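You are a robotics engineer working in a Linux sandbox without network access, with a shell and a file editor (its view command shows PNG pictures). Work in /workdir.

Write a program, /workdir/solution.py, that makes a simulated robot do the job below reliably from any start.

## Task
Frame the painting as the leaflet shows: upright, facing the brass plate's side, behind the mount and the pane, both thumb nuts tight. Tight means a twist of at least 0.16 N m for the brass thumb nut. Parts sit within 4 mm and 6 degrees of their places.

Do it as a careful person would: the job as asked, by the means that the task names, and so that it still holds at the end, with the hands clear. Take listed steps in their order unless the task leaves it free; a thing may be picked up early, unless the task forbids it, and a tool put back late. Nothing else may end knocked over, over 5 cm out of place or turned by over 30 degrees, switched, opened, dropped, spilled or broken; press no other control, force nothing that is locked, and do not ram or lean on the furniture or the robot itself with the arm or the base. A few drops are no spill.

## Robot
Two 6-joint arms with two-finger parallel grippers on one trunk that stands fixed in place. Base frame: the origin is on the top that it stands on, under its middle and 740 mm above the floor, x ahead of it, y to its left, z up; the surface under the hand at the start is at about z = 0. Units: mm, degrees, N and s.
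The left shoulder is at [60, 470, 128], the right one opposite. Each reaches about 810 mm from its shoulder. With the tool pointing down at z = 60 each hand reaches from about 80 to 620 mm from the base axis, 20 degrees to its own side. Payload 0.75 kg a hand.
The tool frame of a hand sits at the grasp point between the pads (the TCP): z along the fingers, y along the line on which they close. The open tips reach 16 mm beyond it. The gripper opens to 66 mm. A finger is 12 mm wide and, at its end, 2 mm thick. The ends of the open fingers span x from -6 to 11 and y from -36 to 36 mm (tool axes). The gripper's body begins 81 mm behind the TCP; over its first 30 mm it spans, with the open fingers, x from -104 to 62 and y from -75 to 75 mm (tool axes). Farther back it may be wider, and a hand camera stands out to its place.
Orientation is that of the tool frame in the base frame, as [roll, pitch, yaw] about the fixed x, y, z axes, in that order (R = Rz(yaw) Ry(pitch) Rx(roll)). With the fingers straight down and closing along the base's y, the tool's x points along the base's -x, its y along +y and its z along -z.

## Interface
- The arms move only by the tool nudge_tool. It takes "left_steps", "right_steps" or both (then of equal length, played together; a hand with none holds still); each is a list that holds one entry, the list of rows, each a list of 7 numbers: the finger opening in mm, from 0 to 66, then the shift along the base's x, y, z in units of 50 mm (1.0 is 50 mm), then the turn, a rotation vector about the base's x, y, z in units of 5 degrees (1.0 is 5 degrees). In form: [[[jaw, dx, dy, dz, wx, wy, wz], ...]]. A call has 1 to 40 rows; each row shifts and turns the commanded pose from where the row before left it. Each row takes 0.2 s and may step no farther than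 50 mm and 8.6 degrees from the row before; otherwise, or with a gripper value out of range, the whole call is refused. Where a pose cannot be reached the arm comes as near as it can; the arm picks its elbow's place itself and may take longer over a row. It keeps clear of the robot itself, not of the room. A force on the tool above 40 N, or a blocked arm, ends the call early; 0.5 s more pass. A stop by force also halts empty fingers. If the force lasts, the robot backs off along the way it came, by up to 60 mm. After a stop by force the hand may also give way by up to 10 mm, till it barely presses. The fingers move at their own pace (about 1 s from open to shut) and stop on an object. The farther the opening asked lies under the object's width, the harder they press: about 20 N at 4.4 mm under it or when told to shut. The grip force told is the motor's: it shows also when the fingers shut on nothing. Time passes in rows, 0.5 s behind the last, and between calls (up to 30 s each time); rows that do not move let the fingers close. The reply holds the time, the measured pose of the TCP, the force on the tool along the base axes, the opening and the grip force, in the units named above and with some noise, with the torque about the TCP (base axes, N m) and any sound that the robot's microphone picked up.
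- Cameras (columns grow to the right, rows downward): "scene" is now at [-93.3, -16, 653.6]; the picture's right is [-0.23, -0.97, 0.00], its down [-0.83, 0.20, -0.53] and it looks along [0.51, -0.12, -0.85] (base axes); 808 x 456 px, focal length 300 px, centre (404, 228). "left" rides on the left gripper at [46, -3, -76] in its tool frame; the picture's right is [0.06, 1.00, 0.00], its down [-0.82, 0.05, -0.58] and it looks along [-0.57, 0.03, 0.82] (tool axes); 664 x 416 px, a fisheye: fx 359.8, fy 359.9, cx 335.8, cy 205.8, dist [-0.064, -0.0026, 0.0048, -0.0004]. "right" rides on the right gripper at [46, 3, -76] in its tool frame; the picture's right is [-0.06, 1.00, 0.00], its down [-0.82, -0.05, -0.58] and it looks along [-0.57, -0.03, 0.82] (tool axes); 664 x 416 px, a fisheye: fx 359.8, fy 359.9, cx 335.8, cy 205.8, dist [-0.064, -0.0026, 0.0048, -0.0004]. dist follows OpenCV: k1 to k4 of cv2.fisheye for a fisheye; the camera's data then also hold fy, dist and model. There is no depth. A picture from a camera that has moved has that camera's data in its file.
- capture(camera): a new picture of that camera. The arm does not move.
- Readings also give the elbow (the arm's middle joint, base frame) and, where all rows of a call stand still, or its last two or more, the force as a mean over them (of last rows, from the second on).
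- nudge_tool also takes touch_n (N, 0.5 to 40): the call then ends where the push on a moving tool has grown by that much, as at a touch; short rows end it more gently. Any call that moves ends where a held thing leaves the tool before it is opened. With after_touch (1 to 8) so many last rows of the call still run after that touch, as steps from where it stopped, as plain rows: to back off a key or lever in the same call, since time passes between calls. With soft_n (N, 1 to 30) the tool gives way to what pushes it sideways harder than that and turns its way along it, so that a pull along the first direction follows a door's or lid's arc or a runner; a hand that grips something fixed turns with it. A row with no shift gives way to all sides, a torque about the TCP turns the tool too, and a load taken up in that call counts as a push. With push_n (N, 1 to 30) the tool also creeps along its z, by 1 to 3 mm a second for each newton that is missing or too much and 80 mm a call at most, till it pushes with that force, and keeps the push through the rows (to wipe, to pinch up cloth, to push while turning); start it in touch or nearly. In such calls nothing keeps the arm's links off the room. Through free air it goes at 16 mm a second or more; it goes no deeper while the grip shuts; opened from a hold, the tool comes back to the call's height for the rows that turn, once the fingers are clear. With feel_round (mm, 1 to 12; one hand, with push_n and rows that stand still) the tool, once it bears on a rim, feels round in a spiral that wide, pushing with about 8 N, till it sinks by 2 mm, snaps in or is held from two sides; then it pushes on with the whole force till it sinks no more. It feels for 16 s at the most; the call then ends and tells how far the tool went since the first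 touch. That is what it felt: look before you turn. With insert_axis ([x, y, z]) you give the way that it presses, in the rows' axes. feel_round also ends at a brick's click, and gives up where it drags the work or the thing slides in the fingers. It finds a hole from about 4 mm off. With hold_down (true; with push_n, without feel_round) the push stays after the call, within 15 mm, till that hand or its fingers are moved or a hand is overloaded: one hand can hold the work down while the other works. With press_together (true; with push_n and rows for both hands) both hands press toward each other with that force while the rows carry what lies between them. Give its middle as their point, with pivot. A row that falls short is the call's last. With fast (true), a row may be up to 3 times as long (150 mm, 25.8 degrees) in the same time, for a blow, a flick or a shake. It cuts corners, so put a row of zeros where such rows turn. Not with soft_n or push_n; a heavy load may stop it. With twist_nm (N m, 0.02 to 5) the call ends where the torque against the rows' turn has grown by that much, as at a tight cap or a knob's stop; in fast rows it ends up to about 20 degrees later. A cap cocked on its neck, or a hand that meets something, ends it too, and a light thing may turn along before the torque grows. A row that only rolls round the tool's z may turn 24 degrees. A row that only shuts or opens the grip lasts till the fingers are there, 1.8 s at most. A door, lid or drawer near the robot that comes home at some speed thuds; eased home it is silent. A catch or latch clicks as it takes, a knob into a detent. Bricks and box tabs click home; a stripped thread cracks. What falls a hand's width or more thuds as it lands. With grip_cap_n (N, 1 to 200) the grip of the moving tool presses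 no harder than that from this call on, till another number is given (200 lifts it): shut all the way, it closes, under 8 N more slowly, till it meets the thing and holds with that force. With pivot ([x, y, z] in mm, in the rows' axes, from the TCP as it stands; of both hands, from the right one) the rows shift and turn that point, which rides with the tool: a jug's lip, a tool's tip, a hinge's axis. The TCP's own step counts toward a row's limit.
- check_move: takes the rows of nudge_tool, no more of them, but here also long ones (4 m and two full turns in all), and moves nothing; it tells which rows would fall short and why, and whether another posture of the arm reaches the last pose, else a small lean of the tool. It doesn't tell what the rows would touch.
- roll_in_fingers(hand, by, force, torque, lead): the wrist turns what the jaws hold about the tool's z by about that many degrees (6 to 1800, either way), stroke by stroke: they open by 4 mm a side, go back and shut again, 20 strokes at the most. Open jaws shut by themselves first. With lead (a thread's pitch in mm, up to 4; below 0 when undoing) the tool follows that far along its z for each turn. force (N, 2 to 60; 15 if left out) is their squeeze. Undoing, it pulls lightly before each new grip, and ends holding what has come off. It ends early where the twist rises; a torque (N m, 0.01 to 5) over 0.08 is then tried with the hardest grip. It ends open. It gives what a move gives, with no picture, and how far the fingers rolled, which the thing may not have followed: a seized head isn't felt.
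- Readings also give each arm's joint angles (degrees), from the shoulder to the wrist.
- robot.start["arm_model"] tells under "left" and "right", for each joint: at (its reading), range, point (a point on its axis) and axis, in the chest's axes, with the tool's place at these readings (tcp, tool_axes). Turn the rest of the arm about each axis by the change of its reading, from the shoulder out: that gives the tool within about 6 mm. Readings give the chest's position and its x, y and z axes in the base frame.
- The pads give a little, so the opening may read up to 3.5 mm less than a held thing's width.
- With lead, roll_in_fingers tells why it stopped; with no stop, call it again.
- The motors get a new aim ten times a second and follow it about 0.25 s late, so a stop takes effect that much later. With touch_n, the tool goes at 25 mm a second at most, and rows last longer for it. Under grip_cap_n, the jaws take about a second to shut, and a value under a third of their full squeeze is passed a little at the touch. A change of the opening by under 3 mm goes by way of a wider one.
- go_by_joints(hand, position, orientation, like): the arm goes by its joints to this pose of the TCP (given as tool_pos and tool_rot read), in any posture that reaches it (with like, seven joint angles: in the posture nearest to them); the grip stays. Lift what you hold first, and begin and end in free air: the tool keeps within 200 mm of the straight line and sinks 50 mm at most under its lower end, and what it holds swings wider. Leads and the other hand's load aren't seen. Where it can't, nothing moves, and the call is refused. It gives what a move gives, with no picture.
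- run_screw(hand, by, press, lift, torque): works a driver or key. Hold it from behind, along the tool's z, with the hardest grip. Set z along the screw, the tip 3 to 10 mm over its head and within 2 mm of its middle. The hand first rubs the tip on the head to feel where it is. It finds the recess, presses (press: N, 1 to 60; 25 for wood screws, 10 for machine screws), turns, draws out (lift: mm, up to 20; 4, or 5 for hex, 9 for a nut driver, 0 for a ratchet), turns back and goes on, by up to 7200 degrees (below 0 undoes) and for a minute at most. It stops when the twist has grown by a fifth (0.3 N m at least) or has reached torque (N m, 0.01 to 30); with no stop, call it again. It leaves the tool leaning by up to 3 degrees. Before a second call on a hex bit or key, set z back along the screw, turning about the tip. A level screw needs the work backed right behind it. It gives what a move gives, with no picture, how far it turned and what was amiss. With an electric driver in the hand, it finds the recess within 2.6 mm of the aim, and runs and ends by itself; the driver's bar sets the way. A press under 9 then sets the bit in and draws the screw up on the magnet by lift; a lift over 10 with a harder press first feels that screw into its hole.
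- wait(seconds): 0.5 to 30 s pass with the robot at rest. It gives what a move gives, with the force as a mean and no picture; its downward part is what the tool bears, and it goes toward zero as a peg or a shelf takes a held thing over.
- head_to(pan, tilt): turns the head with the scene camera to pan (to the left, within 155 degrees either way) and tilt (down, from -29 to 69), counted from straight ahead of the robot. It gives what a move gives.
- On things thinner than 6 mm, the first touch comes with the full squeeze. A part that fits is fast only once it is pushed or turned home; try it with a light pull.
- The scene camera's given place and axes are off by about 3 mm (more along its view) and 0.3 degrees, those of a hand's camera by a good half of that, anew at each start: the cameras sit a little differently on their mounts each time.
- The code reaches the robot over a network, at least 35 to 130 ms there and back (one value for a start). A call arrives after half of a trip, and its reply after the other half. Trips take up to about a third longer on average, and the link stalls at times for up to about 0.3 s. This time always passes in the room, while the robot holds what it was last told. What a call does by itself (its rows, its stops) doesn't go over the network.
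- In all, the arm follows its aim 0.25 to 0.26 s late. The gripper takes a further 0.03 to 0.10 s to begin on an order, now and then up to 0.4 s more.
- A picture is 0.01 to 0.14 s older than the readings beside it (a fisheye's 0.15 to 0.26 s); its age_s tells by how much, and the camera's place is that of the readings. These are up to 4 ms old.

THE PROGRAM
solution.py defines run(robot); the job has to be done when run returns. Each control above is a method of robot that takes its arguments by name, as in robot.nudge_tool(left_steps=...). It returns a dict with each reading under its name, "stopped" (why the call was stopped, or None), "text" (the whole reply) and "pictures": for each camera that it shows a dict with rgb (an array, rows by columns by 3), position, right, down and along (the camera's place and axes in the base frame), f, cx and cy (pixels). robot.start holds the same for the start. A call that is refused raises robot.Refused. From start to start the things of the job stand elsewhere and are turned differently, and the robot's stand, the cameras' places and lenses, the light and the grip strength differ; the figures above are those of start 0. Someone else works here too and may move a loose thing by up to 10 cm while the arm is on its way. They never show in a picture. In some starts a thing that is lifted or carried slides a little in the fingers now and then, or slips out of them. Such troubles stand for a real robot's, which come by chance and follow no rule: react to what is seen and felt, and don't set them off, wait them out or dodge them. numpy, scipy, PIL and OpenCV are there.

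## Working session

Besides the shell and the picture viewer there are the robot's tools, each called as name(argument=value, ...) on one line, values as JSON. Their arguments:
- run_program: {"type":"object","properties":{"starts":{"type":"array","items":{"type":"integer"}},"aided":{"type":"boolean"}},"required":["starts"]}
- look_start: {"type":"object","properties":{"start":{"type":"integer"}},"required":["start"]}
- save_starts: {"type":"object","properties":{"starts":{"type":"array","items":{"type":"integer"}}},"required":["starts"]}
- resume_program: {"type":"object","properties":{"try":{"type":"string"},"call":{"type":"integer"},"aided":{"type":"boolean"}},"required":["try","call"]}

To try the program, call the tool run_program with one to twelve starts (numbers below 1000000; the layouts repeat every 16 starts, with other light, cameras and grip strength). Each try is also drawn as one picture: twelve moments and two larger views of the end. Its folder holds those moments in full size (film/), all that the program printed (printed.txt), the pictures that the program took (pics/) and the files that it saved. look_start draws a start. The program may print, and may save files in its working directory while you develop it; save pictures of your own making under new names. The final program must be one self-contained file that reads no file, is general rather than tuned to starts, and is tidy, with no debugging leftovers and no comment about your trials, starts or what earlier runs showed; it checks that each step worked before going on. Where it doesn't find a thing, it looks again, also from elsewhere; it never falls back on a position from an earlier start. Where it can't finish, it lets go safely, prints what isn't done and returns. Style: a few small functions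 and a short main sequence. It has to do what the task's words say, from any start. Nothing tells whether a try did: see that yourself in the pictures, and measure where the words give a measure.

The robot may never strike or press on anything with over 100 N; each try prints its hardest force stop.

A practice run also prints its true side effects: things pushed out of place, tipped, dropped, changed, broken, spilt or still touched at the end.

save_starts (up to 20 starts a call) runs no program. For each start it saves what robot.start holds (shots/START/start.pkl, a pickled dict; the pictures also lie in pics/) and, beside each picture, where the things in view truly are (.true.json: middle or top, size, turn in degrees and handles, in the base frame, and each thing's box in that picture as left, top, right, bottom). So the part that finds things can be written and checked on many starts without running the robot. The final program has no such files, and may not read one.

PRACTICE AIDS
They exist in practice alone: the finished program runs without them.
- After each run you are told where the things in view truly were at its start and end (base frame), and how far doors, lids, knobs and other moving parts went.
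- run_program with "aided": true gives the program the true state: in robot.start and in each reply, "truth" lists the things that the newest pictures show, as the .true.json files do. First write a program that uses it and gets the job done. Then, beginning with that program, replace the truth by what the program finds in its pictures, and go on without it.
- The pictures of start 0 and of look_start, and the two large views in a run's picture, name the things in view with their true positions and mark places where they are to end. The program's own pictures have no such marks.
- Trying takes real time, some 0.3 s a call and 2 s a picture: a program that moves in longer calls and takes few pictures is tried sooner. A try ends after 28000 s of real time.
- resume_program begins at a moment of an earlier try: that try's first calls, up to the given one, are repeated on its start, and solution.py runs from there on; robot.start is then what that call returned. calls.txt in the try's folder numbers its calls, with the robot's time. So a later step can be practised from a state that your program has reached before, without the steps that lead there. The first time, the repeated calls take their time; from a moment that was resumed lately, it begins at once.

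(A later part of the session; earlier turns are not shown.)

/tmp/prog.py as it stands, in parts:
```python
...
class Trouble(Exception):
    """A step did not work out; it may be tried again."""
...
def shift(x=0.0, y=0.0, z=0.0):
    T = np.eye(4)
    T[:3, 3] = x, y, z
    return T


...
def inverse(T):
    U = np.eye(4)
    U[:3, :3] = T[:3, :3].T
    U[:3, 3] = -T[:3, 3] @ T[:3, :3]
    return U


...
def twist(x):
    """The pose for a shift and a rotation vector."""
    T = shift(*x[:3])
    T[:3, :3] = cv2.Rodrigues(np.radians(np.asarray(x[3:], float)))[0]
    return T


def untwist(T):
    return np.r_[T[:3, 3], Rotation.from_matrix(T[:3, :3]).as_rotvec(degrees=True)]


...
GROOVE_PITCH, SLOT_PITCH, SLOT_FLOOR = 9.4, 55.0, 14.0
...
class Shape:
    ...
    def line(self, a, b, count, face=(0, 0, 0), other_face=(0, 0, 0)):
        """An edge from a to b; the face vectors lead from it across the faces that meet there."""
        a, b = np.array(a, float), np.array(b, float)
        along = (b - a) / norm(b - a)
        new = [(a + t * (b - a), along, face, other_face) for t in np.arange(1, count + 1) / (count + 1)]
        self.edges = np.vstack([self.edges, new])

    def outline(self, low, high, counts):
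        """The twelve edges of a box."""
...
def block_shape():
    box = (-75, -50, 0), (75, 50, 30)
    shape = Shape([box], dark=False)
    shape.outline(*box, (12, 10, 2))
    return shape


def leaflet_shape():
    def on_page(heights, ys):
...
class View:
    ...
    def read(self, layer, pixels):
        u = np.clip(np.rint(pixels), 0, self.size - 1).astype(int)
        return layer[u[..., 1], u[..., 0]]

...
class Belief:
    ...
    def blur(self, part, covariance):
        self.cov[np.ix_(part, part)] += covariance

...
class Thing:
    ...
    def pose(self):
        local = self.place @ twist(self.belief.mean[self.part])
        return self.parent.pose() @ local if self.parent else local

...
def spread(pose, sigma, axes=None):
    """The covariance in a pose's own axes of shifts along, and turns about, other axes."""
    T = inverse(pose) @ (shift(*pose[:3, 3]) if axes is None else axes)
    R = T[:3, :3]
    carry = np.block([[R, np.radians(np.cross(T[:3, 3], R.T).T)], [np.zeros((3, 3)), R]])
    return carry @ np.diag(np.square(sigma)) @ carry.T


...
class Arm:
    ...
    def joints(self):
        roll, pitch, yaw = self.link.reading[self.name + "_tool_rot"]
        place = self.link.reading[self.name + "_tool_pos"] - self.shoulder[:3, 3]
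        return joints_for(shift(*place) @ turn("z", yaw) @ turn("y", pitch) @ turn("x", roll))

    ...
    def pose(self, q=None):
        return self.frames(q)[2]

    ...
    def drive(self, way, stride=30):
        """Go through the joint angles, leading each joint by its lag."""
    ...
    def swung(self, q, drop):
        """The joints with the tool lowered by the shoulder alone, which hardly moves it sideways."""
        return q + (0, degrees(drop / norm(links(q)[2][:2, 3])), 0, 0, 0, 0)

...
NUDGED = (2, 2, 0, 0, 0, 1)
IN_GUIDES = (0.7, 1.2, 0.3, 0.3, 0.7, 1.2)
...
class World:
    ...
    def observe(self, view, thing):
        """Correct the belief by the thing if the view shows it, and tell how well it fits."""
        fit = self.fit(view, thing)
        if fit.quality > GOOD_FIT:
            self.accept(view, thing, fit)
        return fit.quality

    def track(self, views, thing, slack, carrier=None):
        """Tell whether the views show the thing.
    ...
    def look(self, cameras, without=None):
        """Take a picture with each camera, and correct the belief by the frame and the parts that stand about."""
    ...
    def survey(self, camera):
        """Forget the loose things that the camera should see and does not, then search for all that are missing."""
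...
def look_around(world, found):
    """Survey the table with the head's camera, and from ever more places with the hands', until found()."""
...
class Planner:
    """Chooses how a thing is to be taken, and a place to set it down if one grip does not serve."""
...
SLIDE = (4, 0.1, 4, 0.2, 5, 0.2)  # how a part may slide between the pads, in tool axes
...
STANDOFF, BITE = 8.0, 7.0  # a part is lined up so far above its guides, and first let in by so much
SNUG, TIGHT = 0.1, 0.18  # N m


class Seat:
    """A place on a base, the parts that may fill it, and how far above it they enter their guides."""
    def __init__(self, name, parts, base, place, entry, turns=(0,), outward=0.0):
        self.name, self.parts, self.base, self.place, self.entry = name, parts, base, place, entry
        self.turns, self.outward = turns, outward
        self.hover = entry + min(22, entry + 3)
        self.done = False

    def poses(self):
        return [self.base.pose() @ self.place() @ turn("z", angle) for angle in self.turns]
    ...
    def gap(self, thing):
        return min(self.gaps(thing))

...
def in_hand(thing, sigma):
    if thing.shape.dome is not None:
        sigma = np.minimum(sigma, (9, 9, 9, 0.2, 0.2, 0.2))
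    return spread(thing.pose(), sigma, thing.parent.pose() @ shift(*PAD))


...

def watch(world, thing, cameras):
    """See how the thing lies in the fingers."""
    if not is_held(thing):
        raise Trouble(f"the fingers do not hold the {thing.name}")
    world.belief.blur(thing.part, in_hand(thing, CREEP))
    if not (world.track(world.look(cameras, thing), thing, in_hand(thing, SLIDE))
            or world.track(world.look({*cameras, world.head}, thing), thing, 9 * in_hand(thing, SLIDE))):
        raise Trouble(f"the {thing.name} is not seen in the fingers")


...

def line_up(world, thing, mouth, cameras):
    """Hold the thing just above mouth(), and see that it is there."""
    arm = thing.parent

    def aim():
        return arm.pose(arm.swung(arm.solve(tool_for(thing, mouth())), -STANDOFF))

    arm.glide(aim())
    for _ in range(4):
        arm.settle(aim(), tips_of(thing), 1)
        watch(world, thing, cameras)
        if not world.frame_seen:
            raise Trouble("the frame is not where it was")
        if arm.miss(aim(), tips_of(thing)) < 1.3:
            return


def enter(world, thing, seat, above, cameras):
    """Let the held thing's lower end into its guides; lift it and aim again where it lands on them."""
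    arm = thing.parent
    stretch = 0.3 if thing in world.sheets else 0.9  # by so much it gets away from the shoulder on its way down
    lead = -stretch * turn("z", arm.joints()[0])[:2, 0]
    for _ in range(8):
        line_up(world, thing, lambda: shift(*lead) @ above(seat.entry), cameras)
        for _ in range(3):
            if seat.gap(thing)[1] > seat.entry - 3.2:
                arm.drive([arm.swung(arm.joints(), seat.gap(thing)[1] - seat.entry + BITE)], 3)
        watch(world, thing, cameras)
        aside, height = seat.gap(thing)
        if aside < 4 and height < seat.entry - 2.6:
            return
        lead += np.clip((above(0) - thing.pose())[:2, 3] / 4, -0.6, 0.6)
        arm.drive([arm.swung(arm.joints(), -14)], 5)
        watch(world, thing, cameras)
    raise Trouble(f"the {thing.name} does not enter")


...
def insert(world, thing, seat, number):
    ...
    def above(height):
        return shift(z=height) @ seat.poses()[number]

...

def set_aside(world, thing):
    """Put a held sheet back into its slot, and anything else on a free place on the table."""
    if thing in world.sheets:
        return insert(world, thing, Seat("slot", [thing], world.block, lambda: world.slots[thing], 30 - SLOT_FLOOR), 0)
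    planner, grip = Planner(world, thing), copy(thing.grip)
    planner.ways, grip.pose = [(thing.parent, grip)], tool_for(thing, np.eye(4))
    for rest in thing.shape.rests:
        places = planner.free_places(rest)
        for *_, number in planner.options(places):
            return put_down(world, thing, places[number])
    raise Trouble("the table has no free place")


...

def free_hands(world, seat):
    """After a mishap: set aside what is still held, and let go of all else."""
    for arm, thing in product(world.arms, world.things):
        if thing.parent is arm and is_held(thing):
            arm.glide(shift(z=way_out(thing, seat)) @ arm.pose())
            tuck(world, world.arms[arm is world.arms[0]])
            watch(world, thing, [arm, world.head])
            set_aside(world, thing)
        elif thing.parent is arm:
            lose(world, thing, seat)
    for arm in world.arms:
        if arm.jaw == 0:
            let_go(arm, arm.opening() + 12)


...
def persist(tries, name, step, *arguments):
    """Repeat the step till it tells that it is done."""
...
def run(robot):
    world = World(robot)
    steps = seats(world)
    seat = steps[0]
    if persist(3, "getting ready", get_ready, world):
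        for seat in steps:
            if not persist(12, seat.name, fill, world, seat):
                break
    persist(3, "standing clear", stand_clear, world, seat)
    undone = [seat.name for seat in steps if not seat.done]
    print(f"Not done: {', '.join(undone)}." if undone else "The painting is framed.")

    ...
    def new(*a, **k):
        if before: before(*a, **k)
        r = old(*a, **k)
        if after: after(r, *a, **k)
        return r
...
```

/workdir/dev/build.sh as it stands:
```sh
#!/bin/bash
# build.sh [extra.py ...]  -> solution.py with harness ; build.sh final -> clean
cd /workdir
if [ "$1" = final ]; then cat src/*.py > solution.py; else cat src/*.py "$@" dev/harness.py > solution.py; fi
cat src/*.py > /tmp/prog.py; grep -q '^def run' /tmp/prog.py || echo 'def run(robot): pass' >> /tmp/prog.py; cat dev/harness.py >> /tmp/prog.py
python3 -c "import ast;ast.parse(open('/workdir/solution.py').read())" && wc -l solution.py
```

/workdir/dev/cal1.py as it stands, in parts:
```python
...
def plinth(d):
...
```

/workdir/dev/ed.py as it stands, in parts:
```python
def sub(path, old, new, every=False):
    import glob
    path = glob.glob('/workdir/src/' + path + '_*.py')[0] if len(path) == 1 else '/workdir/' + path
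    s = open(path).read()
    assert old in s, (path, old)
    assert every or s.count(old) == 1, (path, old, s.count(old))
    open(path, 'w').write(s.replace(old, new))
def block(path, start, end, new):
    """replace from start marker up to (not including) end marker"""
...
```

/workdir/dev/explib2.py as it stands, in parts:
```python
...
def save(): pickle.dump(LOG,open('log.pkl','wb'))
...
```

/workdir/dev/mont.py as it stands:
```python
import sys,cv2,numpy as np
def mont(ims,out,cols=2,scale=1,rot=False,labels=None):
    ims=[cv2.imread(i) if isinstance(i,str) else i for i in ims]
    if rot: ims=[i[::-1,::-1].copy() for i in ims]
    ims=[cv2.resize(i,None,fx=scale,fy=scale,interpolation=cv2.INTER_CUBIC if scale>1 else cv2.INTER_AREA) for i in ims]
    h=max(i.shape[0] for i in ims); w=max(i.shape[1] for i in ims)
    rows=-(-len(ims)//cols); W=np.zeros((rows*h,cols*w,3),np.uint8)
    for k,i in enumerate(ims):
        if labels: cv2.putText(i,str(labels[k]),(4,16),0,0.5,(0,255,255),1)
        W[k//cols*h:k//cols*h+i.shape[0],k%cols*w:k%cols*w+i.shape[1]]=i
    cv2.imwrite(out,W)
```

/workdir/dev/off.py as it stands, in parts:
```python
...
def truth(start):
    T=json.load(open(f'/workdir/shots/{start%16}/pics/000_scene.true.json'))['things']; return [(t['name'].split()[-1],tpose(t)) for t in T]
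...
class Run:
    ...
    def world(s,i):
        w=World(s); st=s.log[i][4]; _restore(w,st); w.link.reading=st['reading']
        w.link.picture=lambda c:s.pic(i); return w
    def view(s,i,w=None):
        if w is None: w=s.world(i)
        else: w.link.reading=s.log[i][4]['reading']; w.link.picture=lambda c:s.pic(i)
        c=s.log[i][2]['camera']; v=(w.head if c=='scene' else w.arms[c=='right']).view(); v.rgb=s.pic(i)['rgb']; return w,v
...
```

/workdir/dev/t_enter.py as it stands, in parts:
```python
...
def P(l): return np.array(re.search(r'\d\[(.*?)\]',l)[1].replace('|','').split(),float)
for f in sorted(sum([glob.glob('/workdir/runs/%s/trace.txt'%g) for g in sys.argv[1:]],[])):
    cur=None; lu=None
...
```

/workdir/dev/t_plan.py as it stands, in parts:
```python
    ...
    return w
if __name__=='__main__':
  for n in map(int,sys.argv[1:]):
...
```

```bash
cd /workdir && sed -n 200,250p runs/031_start307/calls.txt | tr '\n' ';' | cut -c1-1500; echo; ls runs/031_start307/pics/*.png | awk -F/ '{print $NF}' | awk -F_ '$1>=190 && $1<=250' | tr '\n' ' '
```

```text
200 385.0 s nudge_tool;201 386.4 s nudge_tool;202 387.6 s nudge_tool;203 388.8 s nudge_tool;204 388.9 s capture;205 389.0 s capture;206 391.0 s nudge_tool;207 392.2 s nudge_tool;208 393.5 s nudge_tool;209 394.7 s nudge_tool;210 395.9 s nudge_tool;211 397.1 s nudge_tool;212 398.4 s nudge_tool;213 398.4 s capture;214 398.6 s capture;215 401.7 s nudge_tool;216 402.9 s nudge_tool;217 404.1 s nudge_tool;218 404.2 s capture;219 404.4 s capture;220 408.0 s nudge_tool;221 408.2 s capture;222 408.3 s capture;223 410.9 s nudge_tool;224 412.1 s nudge_tool;225 413.3 s nudge_tool;226 413.4 s capture;227 413.5 s capture;228 416.6 s nudge_tool;229 417.8 s nudge_tool;230 419.0 s nudge_tool;231 419.1 s capture;232 419.2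 s capture;233 422.6 s nudge_tool;234 422.6 s capture;235 424.9 s nudge_tool;236 431.2 s nudge_tool;237 431.3 s capture;238 431.4 s capture;239 437.6 s nudge_tool;240 437.7 s capture;241 437.9 s capture;242 440.4 s nudge_tool;243 440.5 s capture;244 440.6 s capture;245 443.4 s nudge_tool;246 444.6 s nudge_tool;247 445.8 s nudge_tool;248 445.9 s capture;249 446.0 s capture;250 449.1 s nudge_tool;

194_right.png 195_left.png 197_right.png 198_left.png 200_right.png 203_right.png 205_right.png 208_right.png 209_left.png 214_scene.png 216_left.png 217_scene.png 219_left.png 220_scene.png 224_left.png 225_scene.png 228_right.png 229_left.png 234_right.png 235_left.png 244_right.png 245_left.png 249_right.png 250_left.png 
```

```bash
cd /workdir && python3 - <<'E'
import glob,re
caps=[l.split()[0] for l in open('runs/031_start307/calls.txt') if 'capture' in l]
pics=sorted([p for p in glob.glob('runs/031_start307/pics/*.png') if '/000_' not in p],key=lambda p:int(p.split('/')[-1].split('_')[0]))
print(len(caps),len(pics))
print([(c,p.split('/')[-1][:-4]) for c,p in zip(caps,pics) if 185<int(c)<260])
E
cat runs/031_start307/pics/194_right.json | head -c 600
```

```text
629 629
[('186', '216_left'), ('187', '217_scene'), ('189', '219_left'), ('190', '220_scene'), ('194', '224_left'), ('195', '225_scene'), ('198', '228_right'), ('199', '229_left'), ('204', '234_right'), ('205', '235_left'), ('213', '244_right'), ('214', '245_left'), ('218', '249_right'), ('219', '250_left'), ('221', '252_right'), ('222', '253_left'), ('226', '258_right'), ('227', '259_left'), ('231', '263_right'), ('232', '264_left'), ('234', '266_right'), ('237', '269_left'), ('238', '270_scene'), ('240', '272_scene'), ('241', '273_left'), ('243', '275_scene'), ('244', '276_left'), ('248', '280_scene'), ('249',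 '281_left'), ('251', '283_scene'), ('252', '284_left'), ('255', '287_scene'), ('256', '288_left')]
{"position": [85.0, -157.1, 290.2], "right": [-0.5572, 0.8296, 0.0378], "down": [0.3523, 0.1949, 0.9154], "along": [0.752, 0.5233, -0.4009], "f": 359.8, "cx": 335.8, "cy": 205.8, "fy": 359.9, "dist": [-0.064, -0.0026, 0.0048, -0.0004], "model": "fisheye", "age_s": 0.222}
```

```bash
cd /workdir && python3 - <<'E'
from PIL import Image
d='runs/031_start307/pics/'
names=['249_right','252_right','263_right','266_right']
ims=[Image.open(d+n+'.png').crop((200,0,480,280)).resize((840,840),Image.LANCZOS) for n in names]
W=Image.new('RGB',(1680,1680))
for k,i in enumerate(ims): W.paste(i,((k%2)*840,(k//2)*840))
W.save('/tmp/m.png')
E
```

```text
(no output)
```

View /tmp/m.png

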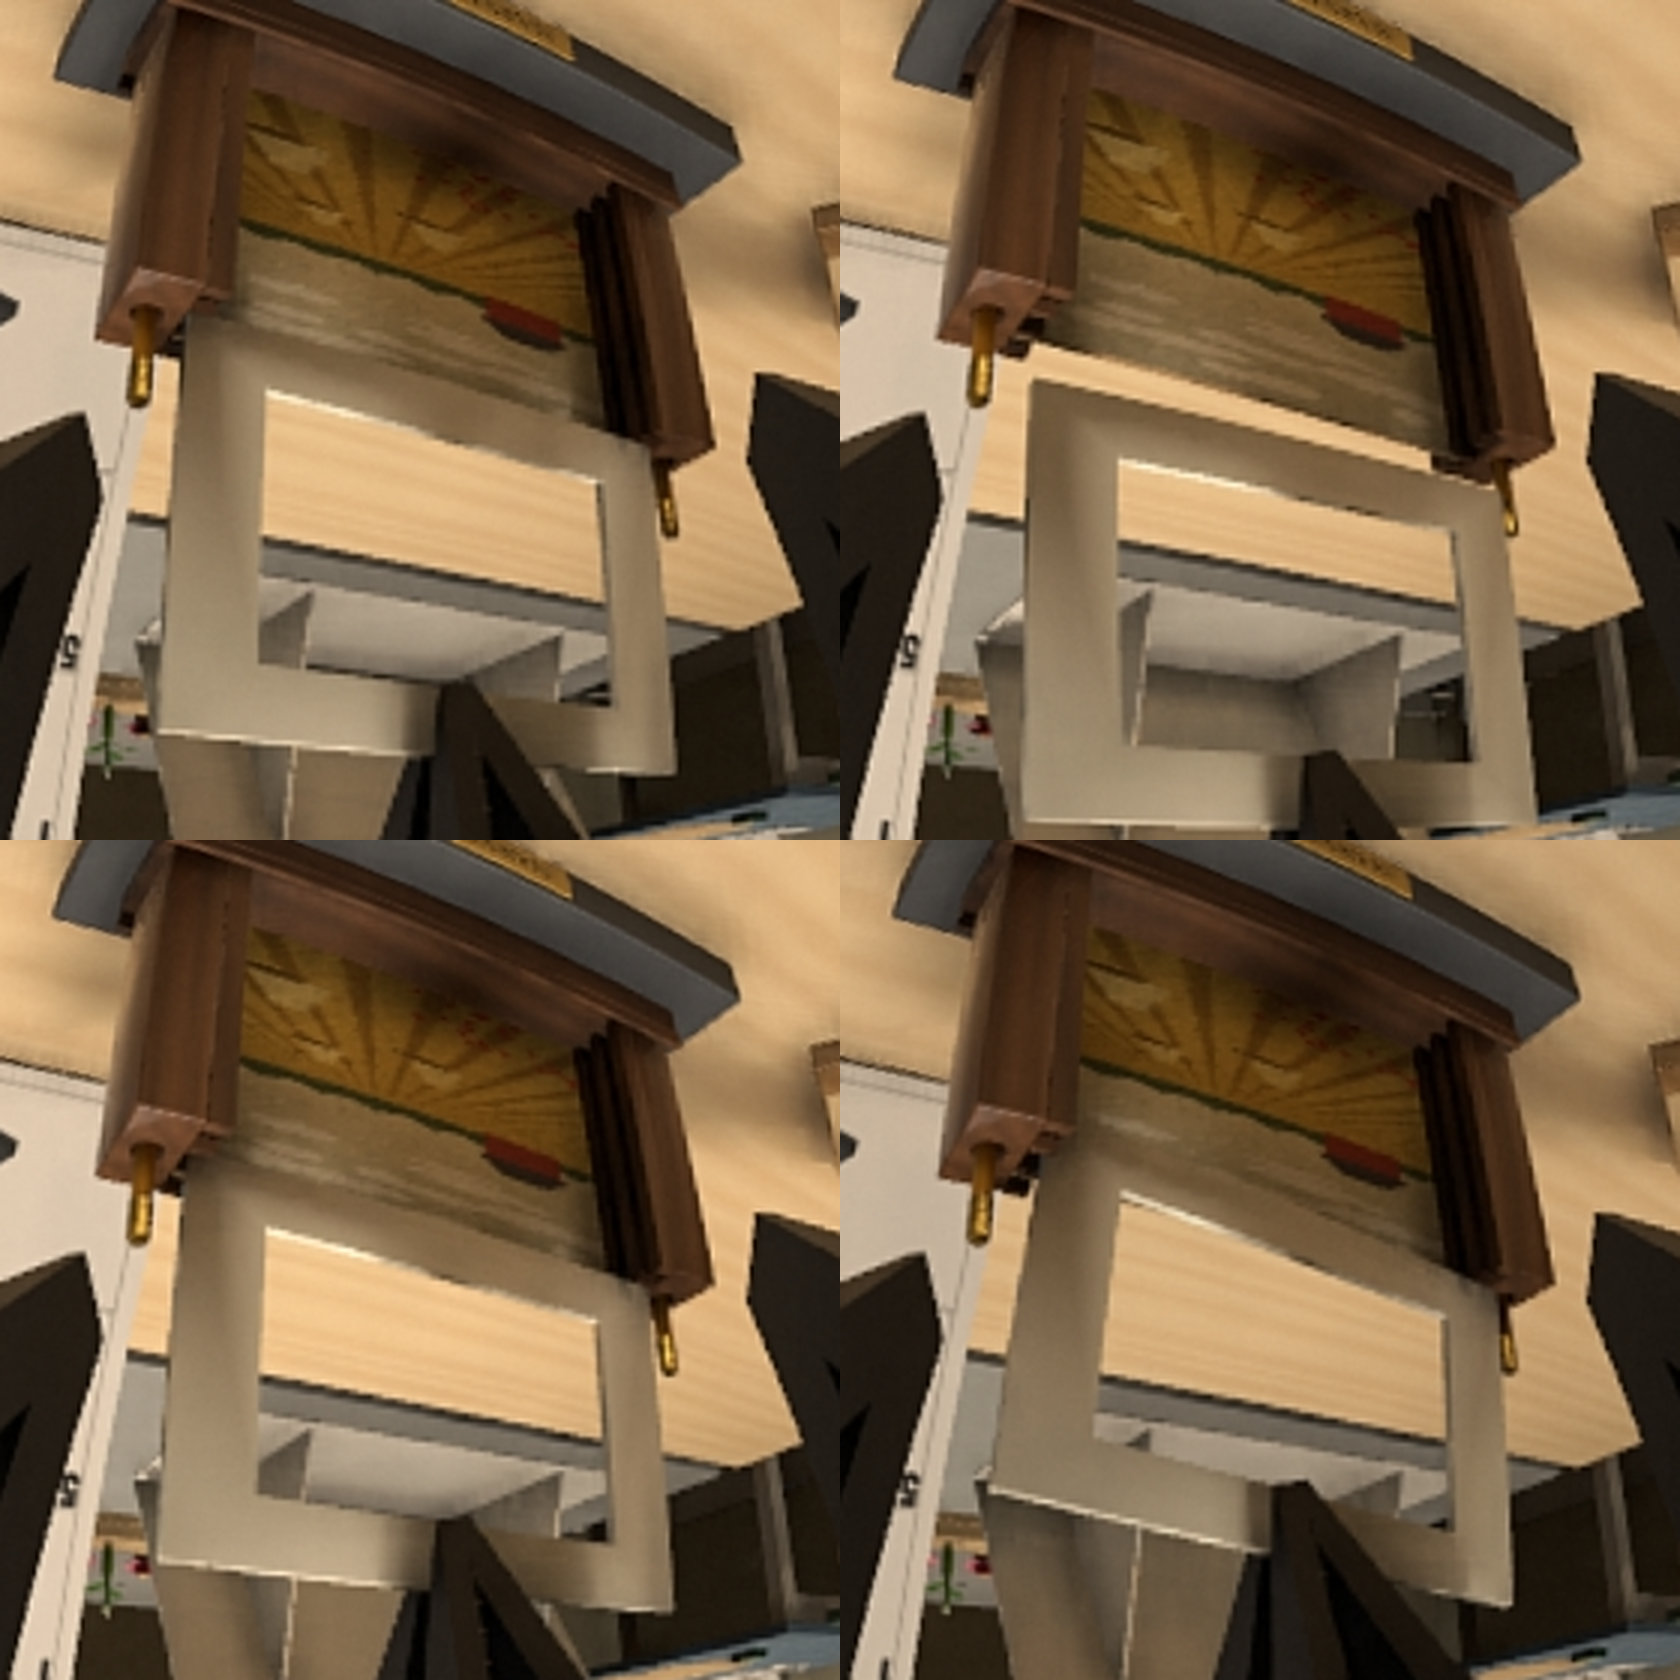

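```bash
cd /workdir && python3 - <<'E'
from PIL import Image
d='runs/031_start307/pics/'
names=['276_left','281_left','284_left','216_left']
ims=[Image.open(d+n+'.png').crop((150,0,510,300)).resize((720,600),Image.LANCZOS) for n in names]
W=Image.new('RGB',(1440,1200))
for k,i in enumerate(ims): W.paste(i,((k%2)*720,(k//2)*600))
W.save('/tmp/m.png')
E
```

```text
(no output)
```

View /tmp/m.png

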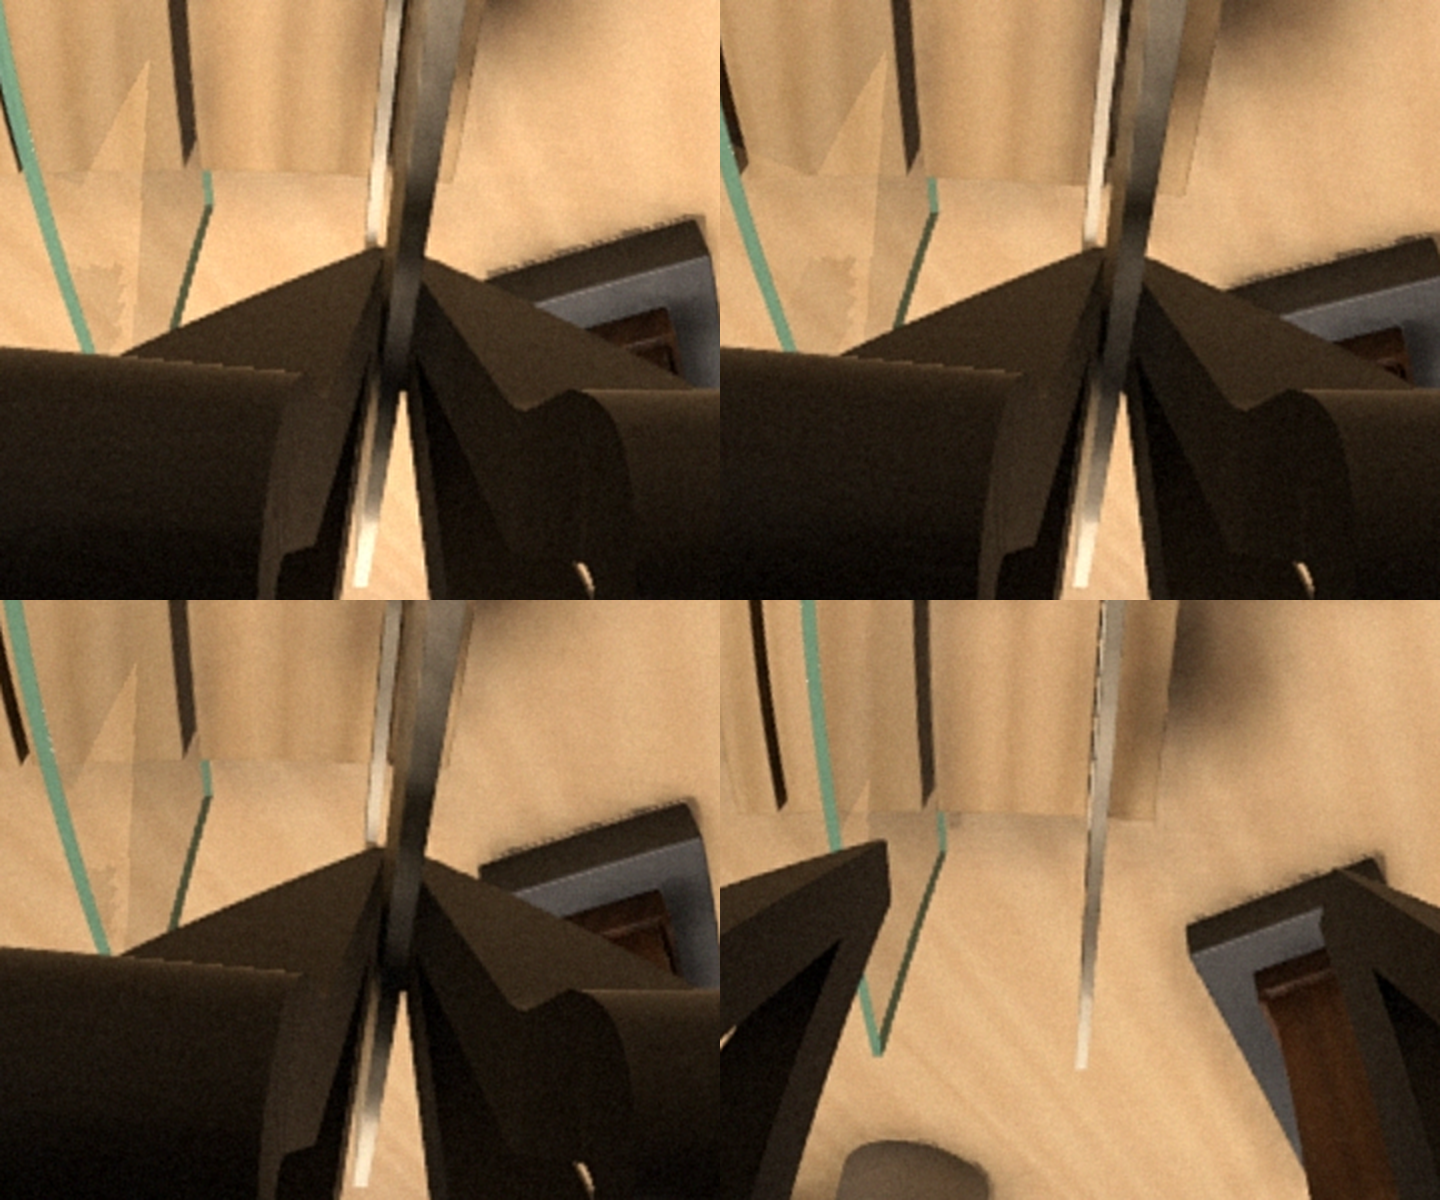

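```bash
cd /workdir && python3 dev/t_enter.py '027_*' '029_*' | grep sheet; cat dev/t_survey.py | head -50; cat dev/harness.py; cat dev/ed.py
```

```text
('sheet', 'left') 79 first ok 0.82 later 9/17 shift ok [ 0.3 -0.2] [0.7 0.8] miss [ 0.1 -1.4] y<0: 11/19
from off import *
for n in sys.argv[1:]:
  for d in sorted(glob.glob('/workdir/runs/'+n),key=lambda d:int(d.split('start')[1])):
    R=Run(d.split('/')[-1]); w=R.world(R.caps[0]); Q={}
    old=w.search
    def s(v,t,*a,**k): r=old(v,t,*a,**k); Q[t]=r.quality if r else 0; return r
    w.search=s; t0=time.time(); w.survey(); out=[]
    for t in w.things:
        if t in w.sheets: continue
        if not t.known: out.append(t.name[-4:]+' MISSING'); continue
        D=min((untwist(inverse(T)@t.pose()) for k,T in truth(R.startno) if k==t.name.split()[-1]),key=lambda d:norm(d[:3]))
        yaw=0 if 'nut' in t.name else (D[5]+90)%180-90 if 'rail' in t.name else D[5]
        out.append('%s %.2f %.0f/%.0f'%(t.name[-4:],Q[t],norm(D[:2]),yaw))
    print(R.startno,'%.0fs'%(time.time()-t0),' | '.join(out))

# ======== DEV HARNESS
import pickle as _pk, traceback as _tb, time as _time
_LOG = []; _W = []; _N = [0]
import warnings as _wa; _wa.simplefilter('ignore', UserWarning)
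np.set_printoptions(suppress=True, linewidth=220, precision=2)
def _label(w, x):
    if x is None: return None
    return x.name if isinstance(x, Arm) else w.things.index(x)
def _state(w):
    return dict(mean=w.belief.mean.copy(), cov=w.belief.cov.copy(), given=w.head.given.copy(),
                reading={k: v for k, v in w.link.reading.items() if k not in ('pictures', 'arm_model')},
                things=[(None if t.place is None else t.place.copy(), _label(w, t.parent)) for t in w.things],
                arms=[(a.command.copy(), a.jaw, a.in_step) for a in w.arms])
def _restore(w, s):
    w.belief.mean, w.belief.cov, w.head.given = s['mean'].copy(), s['cov'].copy(), s['given'].copy()
    for t, (p, par) in zip(w.things, s['things']):
        t.place = p; t.parent = None if par is None else w.things[par] if isinstance(par, int) else w.arms[par == 'right']
    for a, x in zip(w.arms, s['arms']): a.command, a.jaw, a.in_step = x[:3]
_TXT = []
def note(*a):
    _TXT.append('%d ' % _N[0] + ' '.join(('%.2f' % x if isinstance(x, float) else str(x)) for x in a))
def _pp(T):
    return '[%.1f %.1f %.1f | %.1f %.1f %.1f]' % (*T[:3, 3], *Rotation.from_matrix(T[:3, :3]).as_euler('xyz', degrees=True))
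def _wrap(cls, name, after=None, before=None):
    old = getattr(cls, name) if cls else globals().get(name)
    if old is None: return
    def new(*a, **k):
        if before: before(*a, **k)
        r = old(*a, **k)
        if after: after(r, *a, **k)
        return r
    if cls: setattr(cls, name, new)
    else: globals()[name] = new
def _after_call(r, link, control, **k):
    _N[0] += 1
    slim = {a: b for a, b in r.items() if a != 'pictures'}
    slim['pictures'] = {c: {a: b for a, b in p.items() if a != 'rgb'} for c, p in (r.get('pictures') or {}).items()}
    _LOG.append((_N[0], control, k, slim, _state(_W[0]) if control != 'nudge_tool' else [(a.command.copy(), a.joints()) for a in _W[0].arms]))
    if control == 'capture': note('capture', k['camera'])
    elif control == 'nudge_tool':
        a = _W[0].arms['right_steps' in k]
        note('  move', a.name[0], len(k[a.name + '_steps'][0]), 't', r['t'], _pp(a.pose()), 'lag', a.joints() - a.command, 'w', a.opening(), 'Tz %.2f' % (links(a.joints())[2][:3, 2] @ r[a.name + '_ft_torque']),
             r['stopped'] or '', *[l for l in r['text'].split('\n') if any(x in l.lower() for x in ('sound', 'reach', 'heard', 'thud', 'click', 'crack', 'left the'))])
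    else: note(control, k, r['stopped'], r['text'][:400].split('\nt:')[0] if control not in ('head_to', 'go_by_joints') else '')
_FITS = []
def _after_fit(f, w, view, thing, *a):
    _FITS.append('%s%s:%.2f' % (getattr(view.camera, 'name', 'h')[0], w.things.index(thing) if thing in w.things else 'F', f.quality))
def _after_track(r, w, views, focus, *a, **k):
    c = apply(focus.pose(), np.mean(focus.shape.hull[0], 0))
    T = [t for t in _LOG[-1][3].get('truth', []) if t['name'].split()[-1] == focus.name.split()[-1]]
    t = min(T, key=lambda t: norm(t['centre'] - c)) if T else None
    note('   =', r, _short(focus), 'mid', c.round(1), *(['TRUE', t['centre'], int(t['yaw']), t['tilt']] if t else []),
         *(['inhand', _pp(inverse(focus.parent.pose()) @ focus.pose())] if isinstance(focus.parent, Arm) else []), 'Q', *[x.split(':')[0][0] + x[-3:] for x in _FITS])
    _FITS.clear()
def _flush(*a, **k):
    if _FITS: note('    fits', *[x for x in _FITS if not x.endswith('0.00')])
    _FITS.clear()
def _short(x):
    if isinstance(x, Thing): return '%s%d' % (x.name, _W[0].things.index(x)) + (_pp(x.pose()) if x.known else '')
    if isinstance(x, (Arm, Seat)): return x.name
    if isinstance(x, Grip): return 'grip' + _pp(x.pose)
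    if isinstance(x, np.ndarray) and x.shape == (4, 4): return _pp(x)
    if isinstance(x, Fit): return 'q%.2f' % x.quality
    if isinstance(x, (tuple, list)): return '(' + ' '.join(map(_short, x)) + ')'
    if isinstance(x, (float, np.floating)): return '%.2f' % x
    if isinstance(x, (int, bool, str, np.bool_)) or x is None: return str(x)
    return ''
def _trace(cls, name):
    _wrap(cls, name, lambda r, *a, **k: note('<', name, _short(r), *[_short(x) for x in a if isinstance(x, Thing)]), lambda *a, **k: note('>', name, *map(_short, a)))
def _install():
    _wrap(World, '__init__', before=lambda w, r: _W.insert(0, w))
    _wrap(Link, 'call', _after_call)
    _wrap(World, 'fit', _after_fit)
    _trace(World, 'search'); _trace(Planner, 'choose')
    _wrap(World, 'track', _after_track, _flush); _wrap(World, 'look', _flush); _wrap(None, 'calibrate', _flush); _trace(Thing, 'forget'); _trace(Seat, 'holds')
    _wrap(World, 'confirm', lambda r, w, v, t: note('   confirm', r, t.name, float(colour_score(v[0], t.shape, t.pose(), v[0].free)[0]) if t.shape.tints else ''))
    for n in _TRACED: _trace(None, n)
    Trouble.__init__ = lambda s, m: (Exception.__init__(s, m), note('TROUBLE', m))[0]
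_TRACED = 'look_again look_at_fallen lose calibrate pick insert put_down tighten fill line_up lower free_hands set_aside'.split()
_run = run
def run(robot):
    _install(); t0 = _time.process_time()
    try: _run(robot)
    except Exception: note(_tb.format_exc()); print(_tb.format_exc()[-300:])
    finally:
        if _W:
            for t in _W[0].things: note('END', _short(t))
            _LOG.append((_N[0] + 1, 'end', {}, {}, _state(_W[0])))
        print('calls', _N[0], 'cpu %.0f' % (_time.process_time() - t0), 'troubles', sum('TROUBLE' in x for x in _TXT))
        _pk.dump(_LOG, open('log.pkl', 'wb')); open('trace.txt', 'w').write('\n'.join(_TXT) + '\n')

def sub(path, old, new, every=False):
    import glob
    path = glob.glob('/workdir/src/' + path + '_*.py')[0] if len(path) == 1 else '/workdir/' + path
    s = open(path).read()
    assert old in s, (path, old)
    assert every or s.count(old) == 1, (path, old, s.count(old))
    open(path, 'w').write(s.replace(old, new))
def block(path, start, end, new):
    """replace from start marker up to (not including) end marker"""
    import glob
    path = glob.glob('/workdir/src/' + path + '_*.py')[0] if len(path) == 1 else '/workdir/' + path
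    s = open(path).read()
    assert s.count(start) == 1, (start, s.count(start))
    i = s.index(start); j = s.index(end, i + 1) if end else len(s)
    open(path, 'w').write(s[:i] + new + s[j:])
```

```bash
cd /workdir && cat dev/off.py | head -40; cd dev && python3 - <<'E'
from ed import *
sub('a', """    shape.outline(*box, (12, 10, 2))
    return shape
""", """    shape.outline(*box, (12, 10, 2))
    for x, s in product((-SLOT_PITCH, 0, SLOT_PITCH), (1, -1)):
        shape.line((x + s * 2.5, -50, 30), (x + s * 2.5, 50, 30), 6)
    return shape
""")
E
cd .. && dev/build.sh
```

```text
import sys,pickle,glob,json,time; sys.path[:0]=['/tmp','/workdir/dev']
import prog; from prog import *; from prog import _restore,_pp
from mont import mont
def truth(start):
    T=json.load(open(f'/workdir/shots/{start%16}/pics/000_scene.true.json'))['things']; return [(t['name'].split()[-1],tpose(t)) for t in T]
def tpose(t):
    n=t['name'].split()[-1]; x,y,_=t['centre']; P=shift(x,y,t['foot_top_z'][0])@turn('z',t['yaw']+(0 if n=='side' else 90))
    return P@shift({'side':4,'leaflet':-96.5}.get(n,0))
class Run:
    def __init__(s,name):
        s.dir=glob.glob(f'/workdir/runs/{name}')[0]; s.log={e[0]:e for e in pickle.load(open(s.dir+'/log.pkl','rb'))}
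        s.startno=int(s.dir.split('start')[1].split('_')[0]); s.start=pickle.load(open('/workdir/shots/0/start.pkl','rb'))
        s.caps=[i for i,e in s.log.items() if e[1]=='capture']
        s.files=[f for f in sorted(glob.glob(s.dir+'/pics/*.png'),key=lambda f:int(f.split('/')[-1].split('_')[0])) if not f.split('/')[-1].startswith('000')][-len(s.caps):]
    def pic(s,i):
        e=s.log[i]; p=dict(e[3]['pictures'][e[2]['camera']]); p['rgb']=cv2.imread(s.files[s.caps.index(i)])[...,::-1].copy(); return p
    def world(s,i):
        w=World(s); st=s.log[i][4]; _restore(w,st); w.link.reading=st['reading']
        w.link.picture=lambda c:s.pic(i); return w
    def view(s,i,w=None):
        if w is None: w=s.world(i)
        else: w.link.reading=s.log[i][4]['reading']; w.link.picture=lambda c:s.pic(i)
        c=s.log[i][2]['camera']; v=(w.head if c=='scene' else w.arms[c=='right']).view(); v.rgb=s.pic(i)['rgb']; return w,v
def draw(w,v,things=None,scale=2,box=None,gain=1.3,fits=()):
    im=cv2.resize(np.clip(v.rgb[...,::-1]*gain,0,255).astype(np.uint8),None,fx=scale,fy=scale,interpolation=cv2.INTER_CUBIC)
    F=[]
    for t in (w.known() if things is None else things):
        F.append(Fit(v,t.shape,inverse(v.camera.eye())@t.pose(),np.eye(6),w.screens(v,[t])))
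    for f in F+list(fits):
        for u in f.edges(f.pose)[0]: cv2.circle(im,tuple(np.rint(((u+.5)*scale-.5)*16).astype(int).tolist()),12,(0,255,0) if f in F else (255,0,255),-1,cv2.LINE_AA,4)
    if box is not None: b=(np.maximum(box,0)*scale).astype(int); im=im[b[1]:b[3],b[0]:b[2]]
    return im.copy()
def around(v,P,r): u=v.pixels(np.array(P,float)); return np.r_[u-r,u+r]
pp=_pp
1987 solution.py
```

```bash
cd /workdir/dev && cat > t_block.py <<'E'
from off import *
import re
from multiprocessing import Pool
def one(d):
    R=Run(d.split('/')[-1]); w=R.world(R.caps[0]); Q={}
    old=w.search
    def s(v,t,*a,**k): r=old(v,t,*a,**k); Q[t]=r.quality if r else 0; return r
    w.search=s; w.things=w.things[:6]; w.survey(w.head)
    T=[T for k,T in truth(R.startno) if k=='block'][0]
    out=['MISSING'] if not w.block.known else ['q%.2f %s'%(Q[w.block],untwist(inverse(T)@w.block.pose())[[0,1,5]].round(0))]
    tr=open(d+'/trace.txt').read()
    for m in re.finditer(r'^(\d+) > pick  left (painting|mount|pane)',tr,re.M):
        caps=[c for c in R.caps if c>int(m[1])][:6]
        for c in (caps[2],caps[4]):
            w,v=R.view(c); t=[t for t in w.sheets if t.name==m[2]][0]
            p0=w.block.pose()
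            if c==caps[2]: ref=R.world(caps[3]); rv=R.view(c,ref)[1]; rt=ref.things[w.things.index(t)]; ref.track([rv],rt,spread(rt.pose(),IN_GUIDES,rt.pose())); sheet=rt.pose()
            w.block.place=w.block.place@twist((2,-2,0,0,0,1))
            w.belief.blur(w.block.part,spread(p0,NUDGED)); q=w.observe(v,w.block)
            D=untwist(inverse(w.block.pose()@w.slots[t])@sheet)
            out.append('%s %.2f %+.1f/%+.1f'%(m[2][:2],q,D[0],D[5]))
    return '%d '%R.startno+' | '.join(out)
if __name__=='__main__':
    ds=[d for n in sys.argv[1:] for d in sorted(glob.glob('/workdir/runs/'+n))]
    for r in Pool(6).imap(one,ds): print(r)
E
nproc; time python3 t_block.py '030_*' '029_*'
```

```text
2
238 q0.79 [ 6.  8. -0.] | pa 0.67 +0.4/-0.2 | pa 0.70 +0.0/+0.0 | mo 0.56 +0.2/+0.0 | mo 0.57 +0.1/-0.1 | pa 0.59 +0.8/+0.0 | pa 0.60 +0.6/+0.1
239 q0.80 [ 5. -0. -0.] | pa 0.82 -0.0/+0.0 | pa 0.78 -0.5/+0.0 | mo 0.64 +1.0/-0.2 | mo 0.67 +0.3/+0.0 | pa 0.71 -0.1/-0.1 | pa 0.68 +0.1/+0.0
240 q0.83 [-5.  6.  0.] | pa 0.75 -0.0/+0.0 | pa 0.76 -0.3/+0.0 | mo 0.67 +0.3/-0.1 | mo 0.66 +0.0/-0.2 | pa 0.62 +0.1/+0.2 | pa 0.56 +0.1/+0.1
241 q0.76 [6. 3. 0.] | pa 0.68 -0.1/+0.0 | pa 0.73 -0.2/-0.0 | mo 0.65 +0.6/-0.1 | mo 0.63 +0.8/-0.1 | pa 0.65 +0.2/-0.2 | pa 0.51 +0.3/-0.1
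242 q0.79 [ 1.  3. -0.] | pa 0.73 -0.2/-0.1 | pa 0.72 -0.0/-0.4 | mo 0.50 +2.1/-0.4 | mo 0.51 +1.9/-0.6 | pa 0.58 +0.2/-0.3 | pa 0.57 -0.1/-0.3
243 q0.80 [-7.  3. -0.] | pa 0.75 -0.3/-0.0 | pa 0.75 -0.5/-0.1 | mo 0.53 -0.3/-0.2 | mo 0.58 +0.0/-0.2 | pa 0.55 -0.1/-0.4 | pa 0.51 -0.1/-0.2
244 q0.76 [-1. 10. -1.] | pa 0.73 -0.5/-0.2 | pa 0.71 -0.4/-0.3 | mo 0.61 -0.0/-0.1 | mo 0.66 +0.1/-0.1 | pa 0.61 -0.0/+0.0 | pa 0.63 -0.2/-0.0
245 q0.76 [ 7.  3. -0.] | pa 0.73 -1.1/-0.2 | pa 0.71 -0.9/-0.1 | mo 0.58 -0.2/-0.3 | mo 0.62 -0.1/-0.2 | pa 0.49 +0.1/-0.2 | pa 0.51 -0.1/-0.2
246 q0.75 [ 3.  0. -0.] | pa 0.65 -0.3/-0.2 | pa 0.71 -0.7/-0.4 | mo 0.67 -0.4/-0.3 | mo 0.65 -0.6/-0.3 | pa 0.53 +0.3/-0.3 | pa 0.52 +0.3/-0.2
247 q0.80 [ 1.  3. -0.] | pa 0.71 -0.3/-0.2 | pa 0.63 -0.9/-0.1 | mo 0.60 -0.1/-0.2 | mo 0.60 +0.2/-0.1 | pa 0.64 +0.7/-0.2 | pa 0.60 +0.4/-0.2
248 q0.83 [ 0.  6. -1.] | pa 0.70 -0.3/+0.0 | pa 0.64 +0.0/+0.0 | mo 0.63 +0.1/-0.1 | mo 0.66 +0.6/+0.1 | pa 0.55 -0.5/-0.1 | pa 0.56 -0.3/+0.1
249 q0.78 [7. 3. 0.] | pa 0.78 -0.0/-0.1 | pa 0.70 -0.7/-0.0 | mo 0.61 -0.1/-0.2 | mo 0.61 -0.2/-0.3 | pa 0.53 +0.0/+0.1 | pa 0.56 -0.1/+0.0
226 q0.76 [7. 1. 0.] | pa 0.76 +0.7/+0.1 | pa 0.74 +0.2/+0.0 | mo 0.63 +0.5/+0.1 | mo 0.54 +0.2/-0.3 | pa 0.60 +0.8/+0.1 | pa 0.60 +0.8/+0.2
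227 q0.82 [ 5.  4. -1.] | pa 0.75 +0.2/-0.1 | pa 0.75 +0.0/-0.1 | mo 0.70 -0.0/-0.0 | mo 0.70 -0.2/+0.0 | pa 0.59 +0.2/-0.1 | pa 0.60 +0.3/-0.2 | pa 0.57 -0.3/-0.6 | pa 0.55 -0.6/-0.4
228 q0.78 [-1.  3. -1.] | pa 0.79 +0.2/+0.0 | pa 0.71 -0.2/-0.3 | mo 0.64 -0.7/-0.2 | mo 0.66 -0.5/-0.2 | pa 0.54 +0.0/-0.0 | pa 0.51 +0.4/-0.1
229 q0.77 [ 1.  1. -1.] | pa 0.74 -0.2/+0.0 | pa 0.72 -0.4/+0.0 | mo 0.60 -0.0/-0.1 | mo 0.61 -0.0/-0.2 | pa 0.50 -0.2/+0.0 | pa 0.47 -0.4/-0.2
230 q0.77 [ 4.  3. -0.] | pa 0.69 -0.4/-0.1 | pa 0.67 -0.2/-0.3 | mo 0.72 -0.0/-0.2 | mo 0.74 -0.1/-0.3 | pa 0.63 +0.3/-0.0 | pa 0.57 +0.6/+0.0
231 q0.77 [-0.  3. -1.] | pa 0.61 -0.4/-0.1 | pa 0.73 -0.7/-0.0 | mo 0.56 +0.5/+0.0 | mo 0.62 +0.6/-0.2 | pa 0.58 +0.4/+0.2 | pa 0.59 +0.2/+0.0
232 q0.82 [-2.  3. -0.] | pa 0.73 +0.1/+0.2 | pa 0.67 -0.0/+0.2 | pa 0.70 +3.8/-0.5 | pa 0.70 +1.2/-0.2 | mo 0.65 -0.1/+0.0 | mo 0.66 -0.3/-0.0 | pa 0.56 +0.2/+0.2 | pa 0.56 +0.4/+0.2
233 q0.75 [ 7. -4.  0.] | pa 0.77 -0.1/-0.0 | pa 0.71 -0.6/-0.2 | mo 0.69 -0.8/-0.2 | mo 0.68 -0.2/-0.3 | pa 0.66 +0.0/+0.1 | pa 0.54 +0.1/+0.1
234 q0.65 [-2.  5.  0.] | pa 0.64 -1.2/-0.1 | pa 0.61 -0.7/-0.2 | mo 0.59 -1.1/+0.5 | mo 0.71 -1.0/+0.3 | pa 0.48 -0.0/-0.2 | pa 0.58 +0.1/-0.2
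235 q0.80 [1. 6. 0.] | pa 0.73 +0.3/-0.1 | pa 0.75 +0.2/-0.2 | mo 0.58 +0.7/-0.2 | mo 0.51 +0.5/-0.6 | pa 0.46 +1.2/-0.6 | pa 0.50 -0.0/-0.0
236 q0.83 [6. 0. 0.] | pa 0.59 -0.1/-0.1 | pa 0.68 -0.3/-0.1 | mo 0.55 +0.7/+0.0 | mo 0.59 +0.5/-0.1 | pa 0.53 +0.8/-0.3 | pa 0.50 +0.6/-0.3
237 q0.79 [ 5.  8. -0.] | pa 0.74 +0.0/+0.0 | pa 0.78 +0.3/-0.1 | mo 0.68 +0.3/+0.1 | mo 0.65 +0.3/+0.2 | pa 0.64 +0.6/+0.1 | pa 0.69 +0.8/+0.0
real	2m23.355s
user	4m29.309s
sys	0m8.710s
```

```bash
cd /workdir/dev && python3 - <<'E'
from ed import *
sub('f', '''    """See how the thing lies in the fingers."""
''', '''    """See how the thing lies in the fingers. Returns the views."""
''')
sub('f', '''    if not (world.track(world.look(cameras, thing), thing, in_hand(thing, SLIDE))
            or world.track(world.look({*cameras, world.head}, thing), thing, 9 * in_hand(thing, SLIDE))):
        raise Trouble(f"the {thing.name} is not seen in the fingers")
''', '''    views = world.look(cameras, thing)
    if not (world.track(views, thing, in_hand(thing, SLIDE))
            or world.track(world.look({*cameras, world.head}, thing), thing, 9 * in_hand(thing, SLIDE))):
        raise Trouble(f"the {thing.name} is not seen in the fingers")
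    return views
''')
sub('f', '''def line_up(world, thing, mouth, cameras):
    """Hold the thing just above mouth(), and see that it is there."""''', '''def line_up(world, thing, base, mouth, cameras):
    """Hold the thing just above mouth(), a place on the base, and see that it is there."""''')
sub('f', '''        watch(world, thing, cameras)
        if not world.frame_seen:
            raise Trouble("the frame is not where it was")
''', '''        views = watch(world, thing, cameras)
        if not (world.frame_seen if base is world.plinth else world.track(views, base, spread(base.pose(), NUDGED))):
            raise Trouble(f"the {base.name} is not where it was")
''')
sub('f', "line_up(world, thing, lambda:", "line_up(world, thing, seat.base, lambda:")
sub('f', "stretch = 0.3 if", "stretch = 0.15 if")
sub('f', '''        self.done = False

    def poses''', '''        self.done, self.mishaps = False, 0

    def poses''')
sub('f', '''    aside, height = seat.gap(thing)
    return max(seat.hover - height, 0) if aside < 30 else 35
''', '''    return max((seat.poses()[0] - thing.pose())[2, 3] + seat.hover, 0) if seat.gap(thing)[0] < 30 else 35
''')
block('f', 'def set_aside(', '    planner, grip = Planner(world, thing), copy', '''def set_aside(world, thing, seat):
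    """Try a held sheet in its seat and in its slot by turns. All else, and at last a sheet too, goes on the table."""
    seat.mishaps += 1
    if thing in world.sheets and seat.mishaps <= TRIES:
        slot = Seat("slot", [thing], world.block, lambda: world.slots[thing], 30 - SLOT_FLOOR)
        return insert(world, thing, seat if seat.mishaps % 3 and world.frame_seen else slot, 0)
''')
sub('f', "set_aside(world, thing)\n", "set_aside(world, thing, seat)\n")
sub('f', '''    free_hands(world, seat)
    if not look_around(world, lambda: world.plinth.known and''', '''    free_hands(world, seat)
    if seat.done:
        return True
    if not look_around(world, lambda: world.plinth.known and''')
sub('f', "persist(12, seat.name", "persist(TRIES, seat.name")
sub('f', "SNUG, TIGHT = 0.1, 0.18  # N m\n", "SNUG, TIGHT = 0.1, 0.18  # N m\nTRIES = 12  # for each seat\n")
E
cat > x_stick.py <<'E'

# DEV: first entry of each sheet lands on a side and is taken for entered; mount & pane then also go back to the slot once
_enter, _aside, _hit = enter, set_aside, Counter()
def enter(world, thing, seat, above, cameras):
    if thing in world.sheets and seat.base is world.plinth:
        _hit[thing] += 1
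        if _hit[thing] <= 2:
            arm = thing.parent; s = (-1) ** (world.sheets.index(thing) + _hit[thing])
            line_up(world, thing, seat.base, lambda: shift(0, 4 * s) @ above(seat.entry), cameras)
            arm.drive([arm.swung(arm.joints(), STANDOFF + BITE)], 3)
            watch(world, thing, cameras)
            seat.mishaps = 2 if _hit[thing] == 1 else 0
            return
    _enter(world, thing, seat, above, cameras)
_seats = seats
def seats(world): return _seats(world)[:5]
E
cd .. && dev/build.sh dev/x_stick.py
```

```text
2009 solution.py
```

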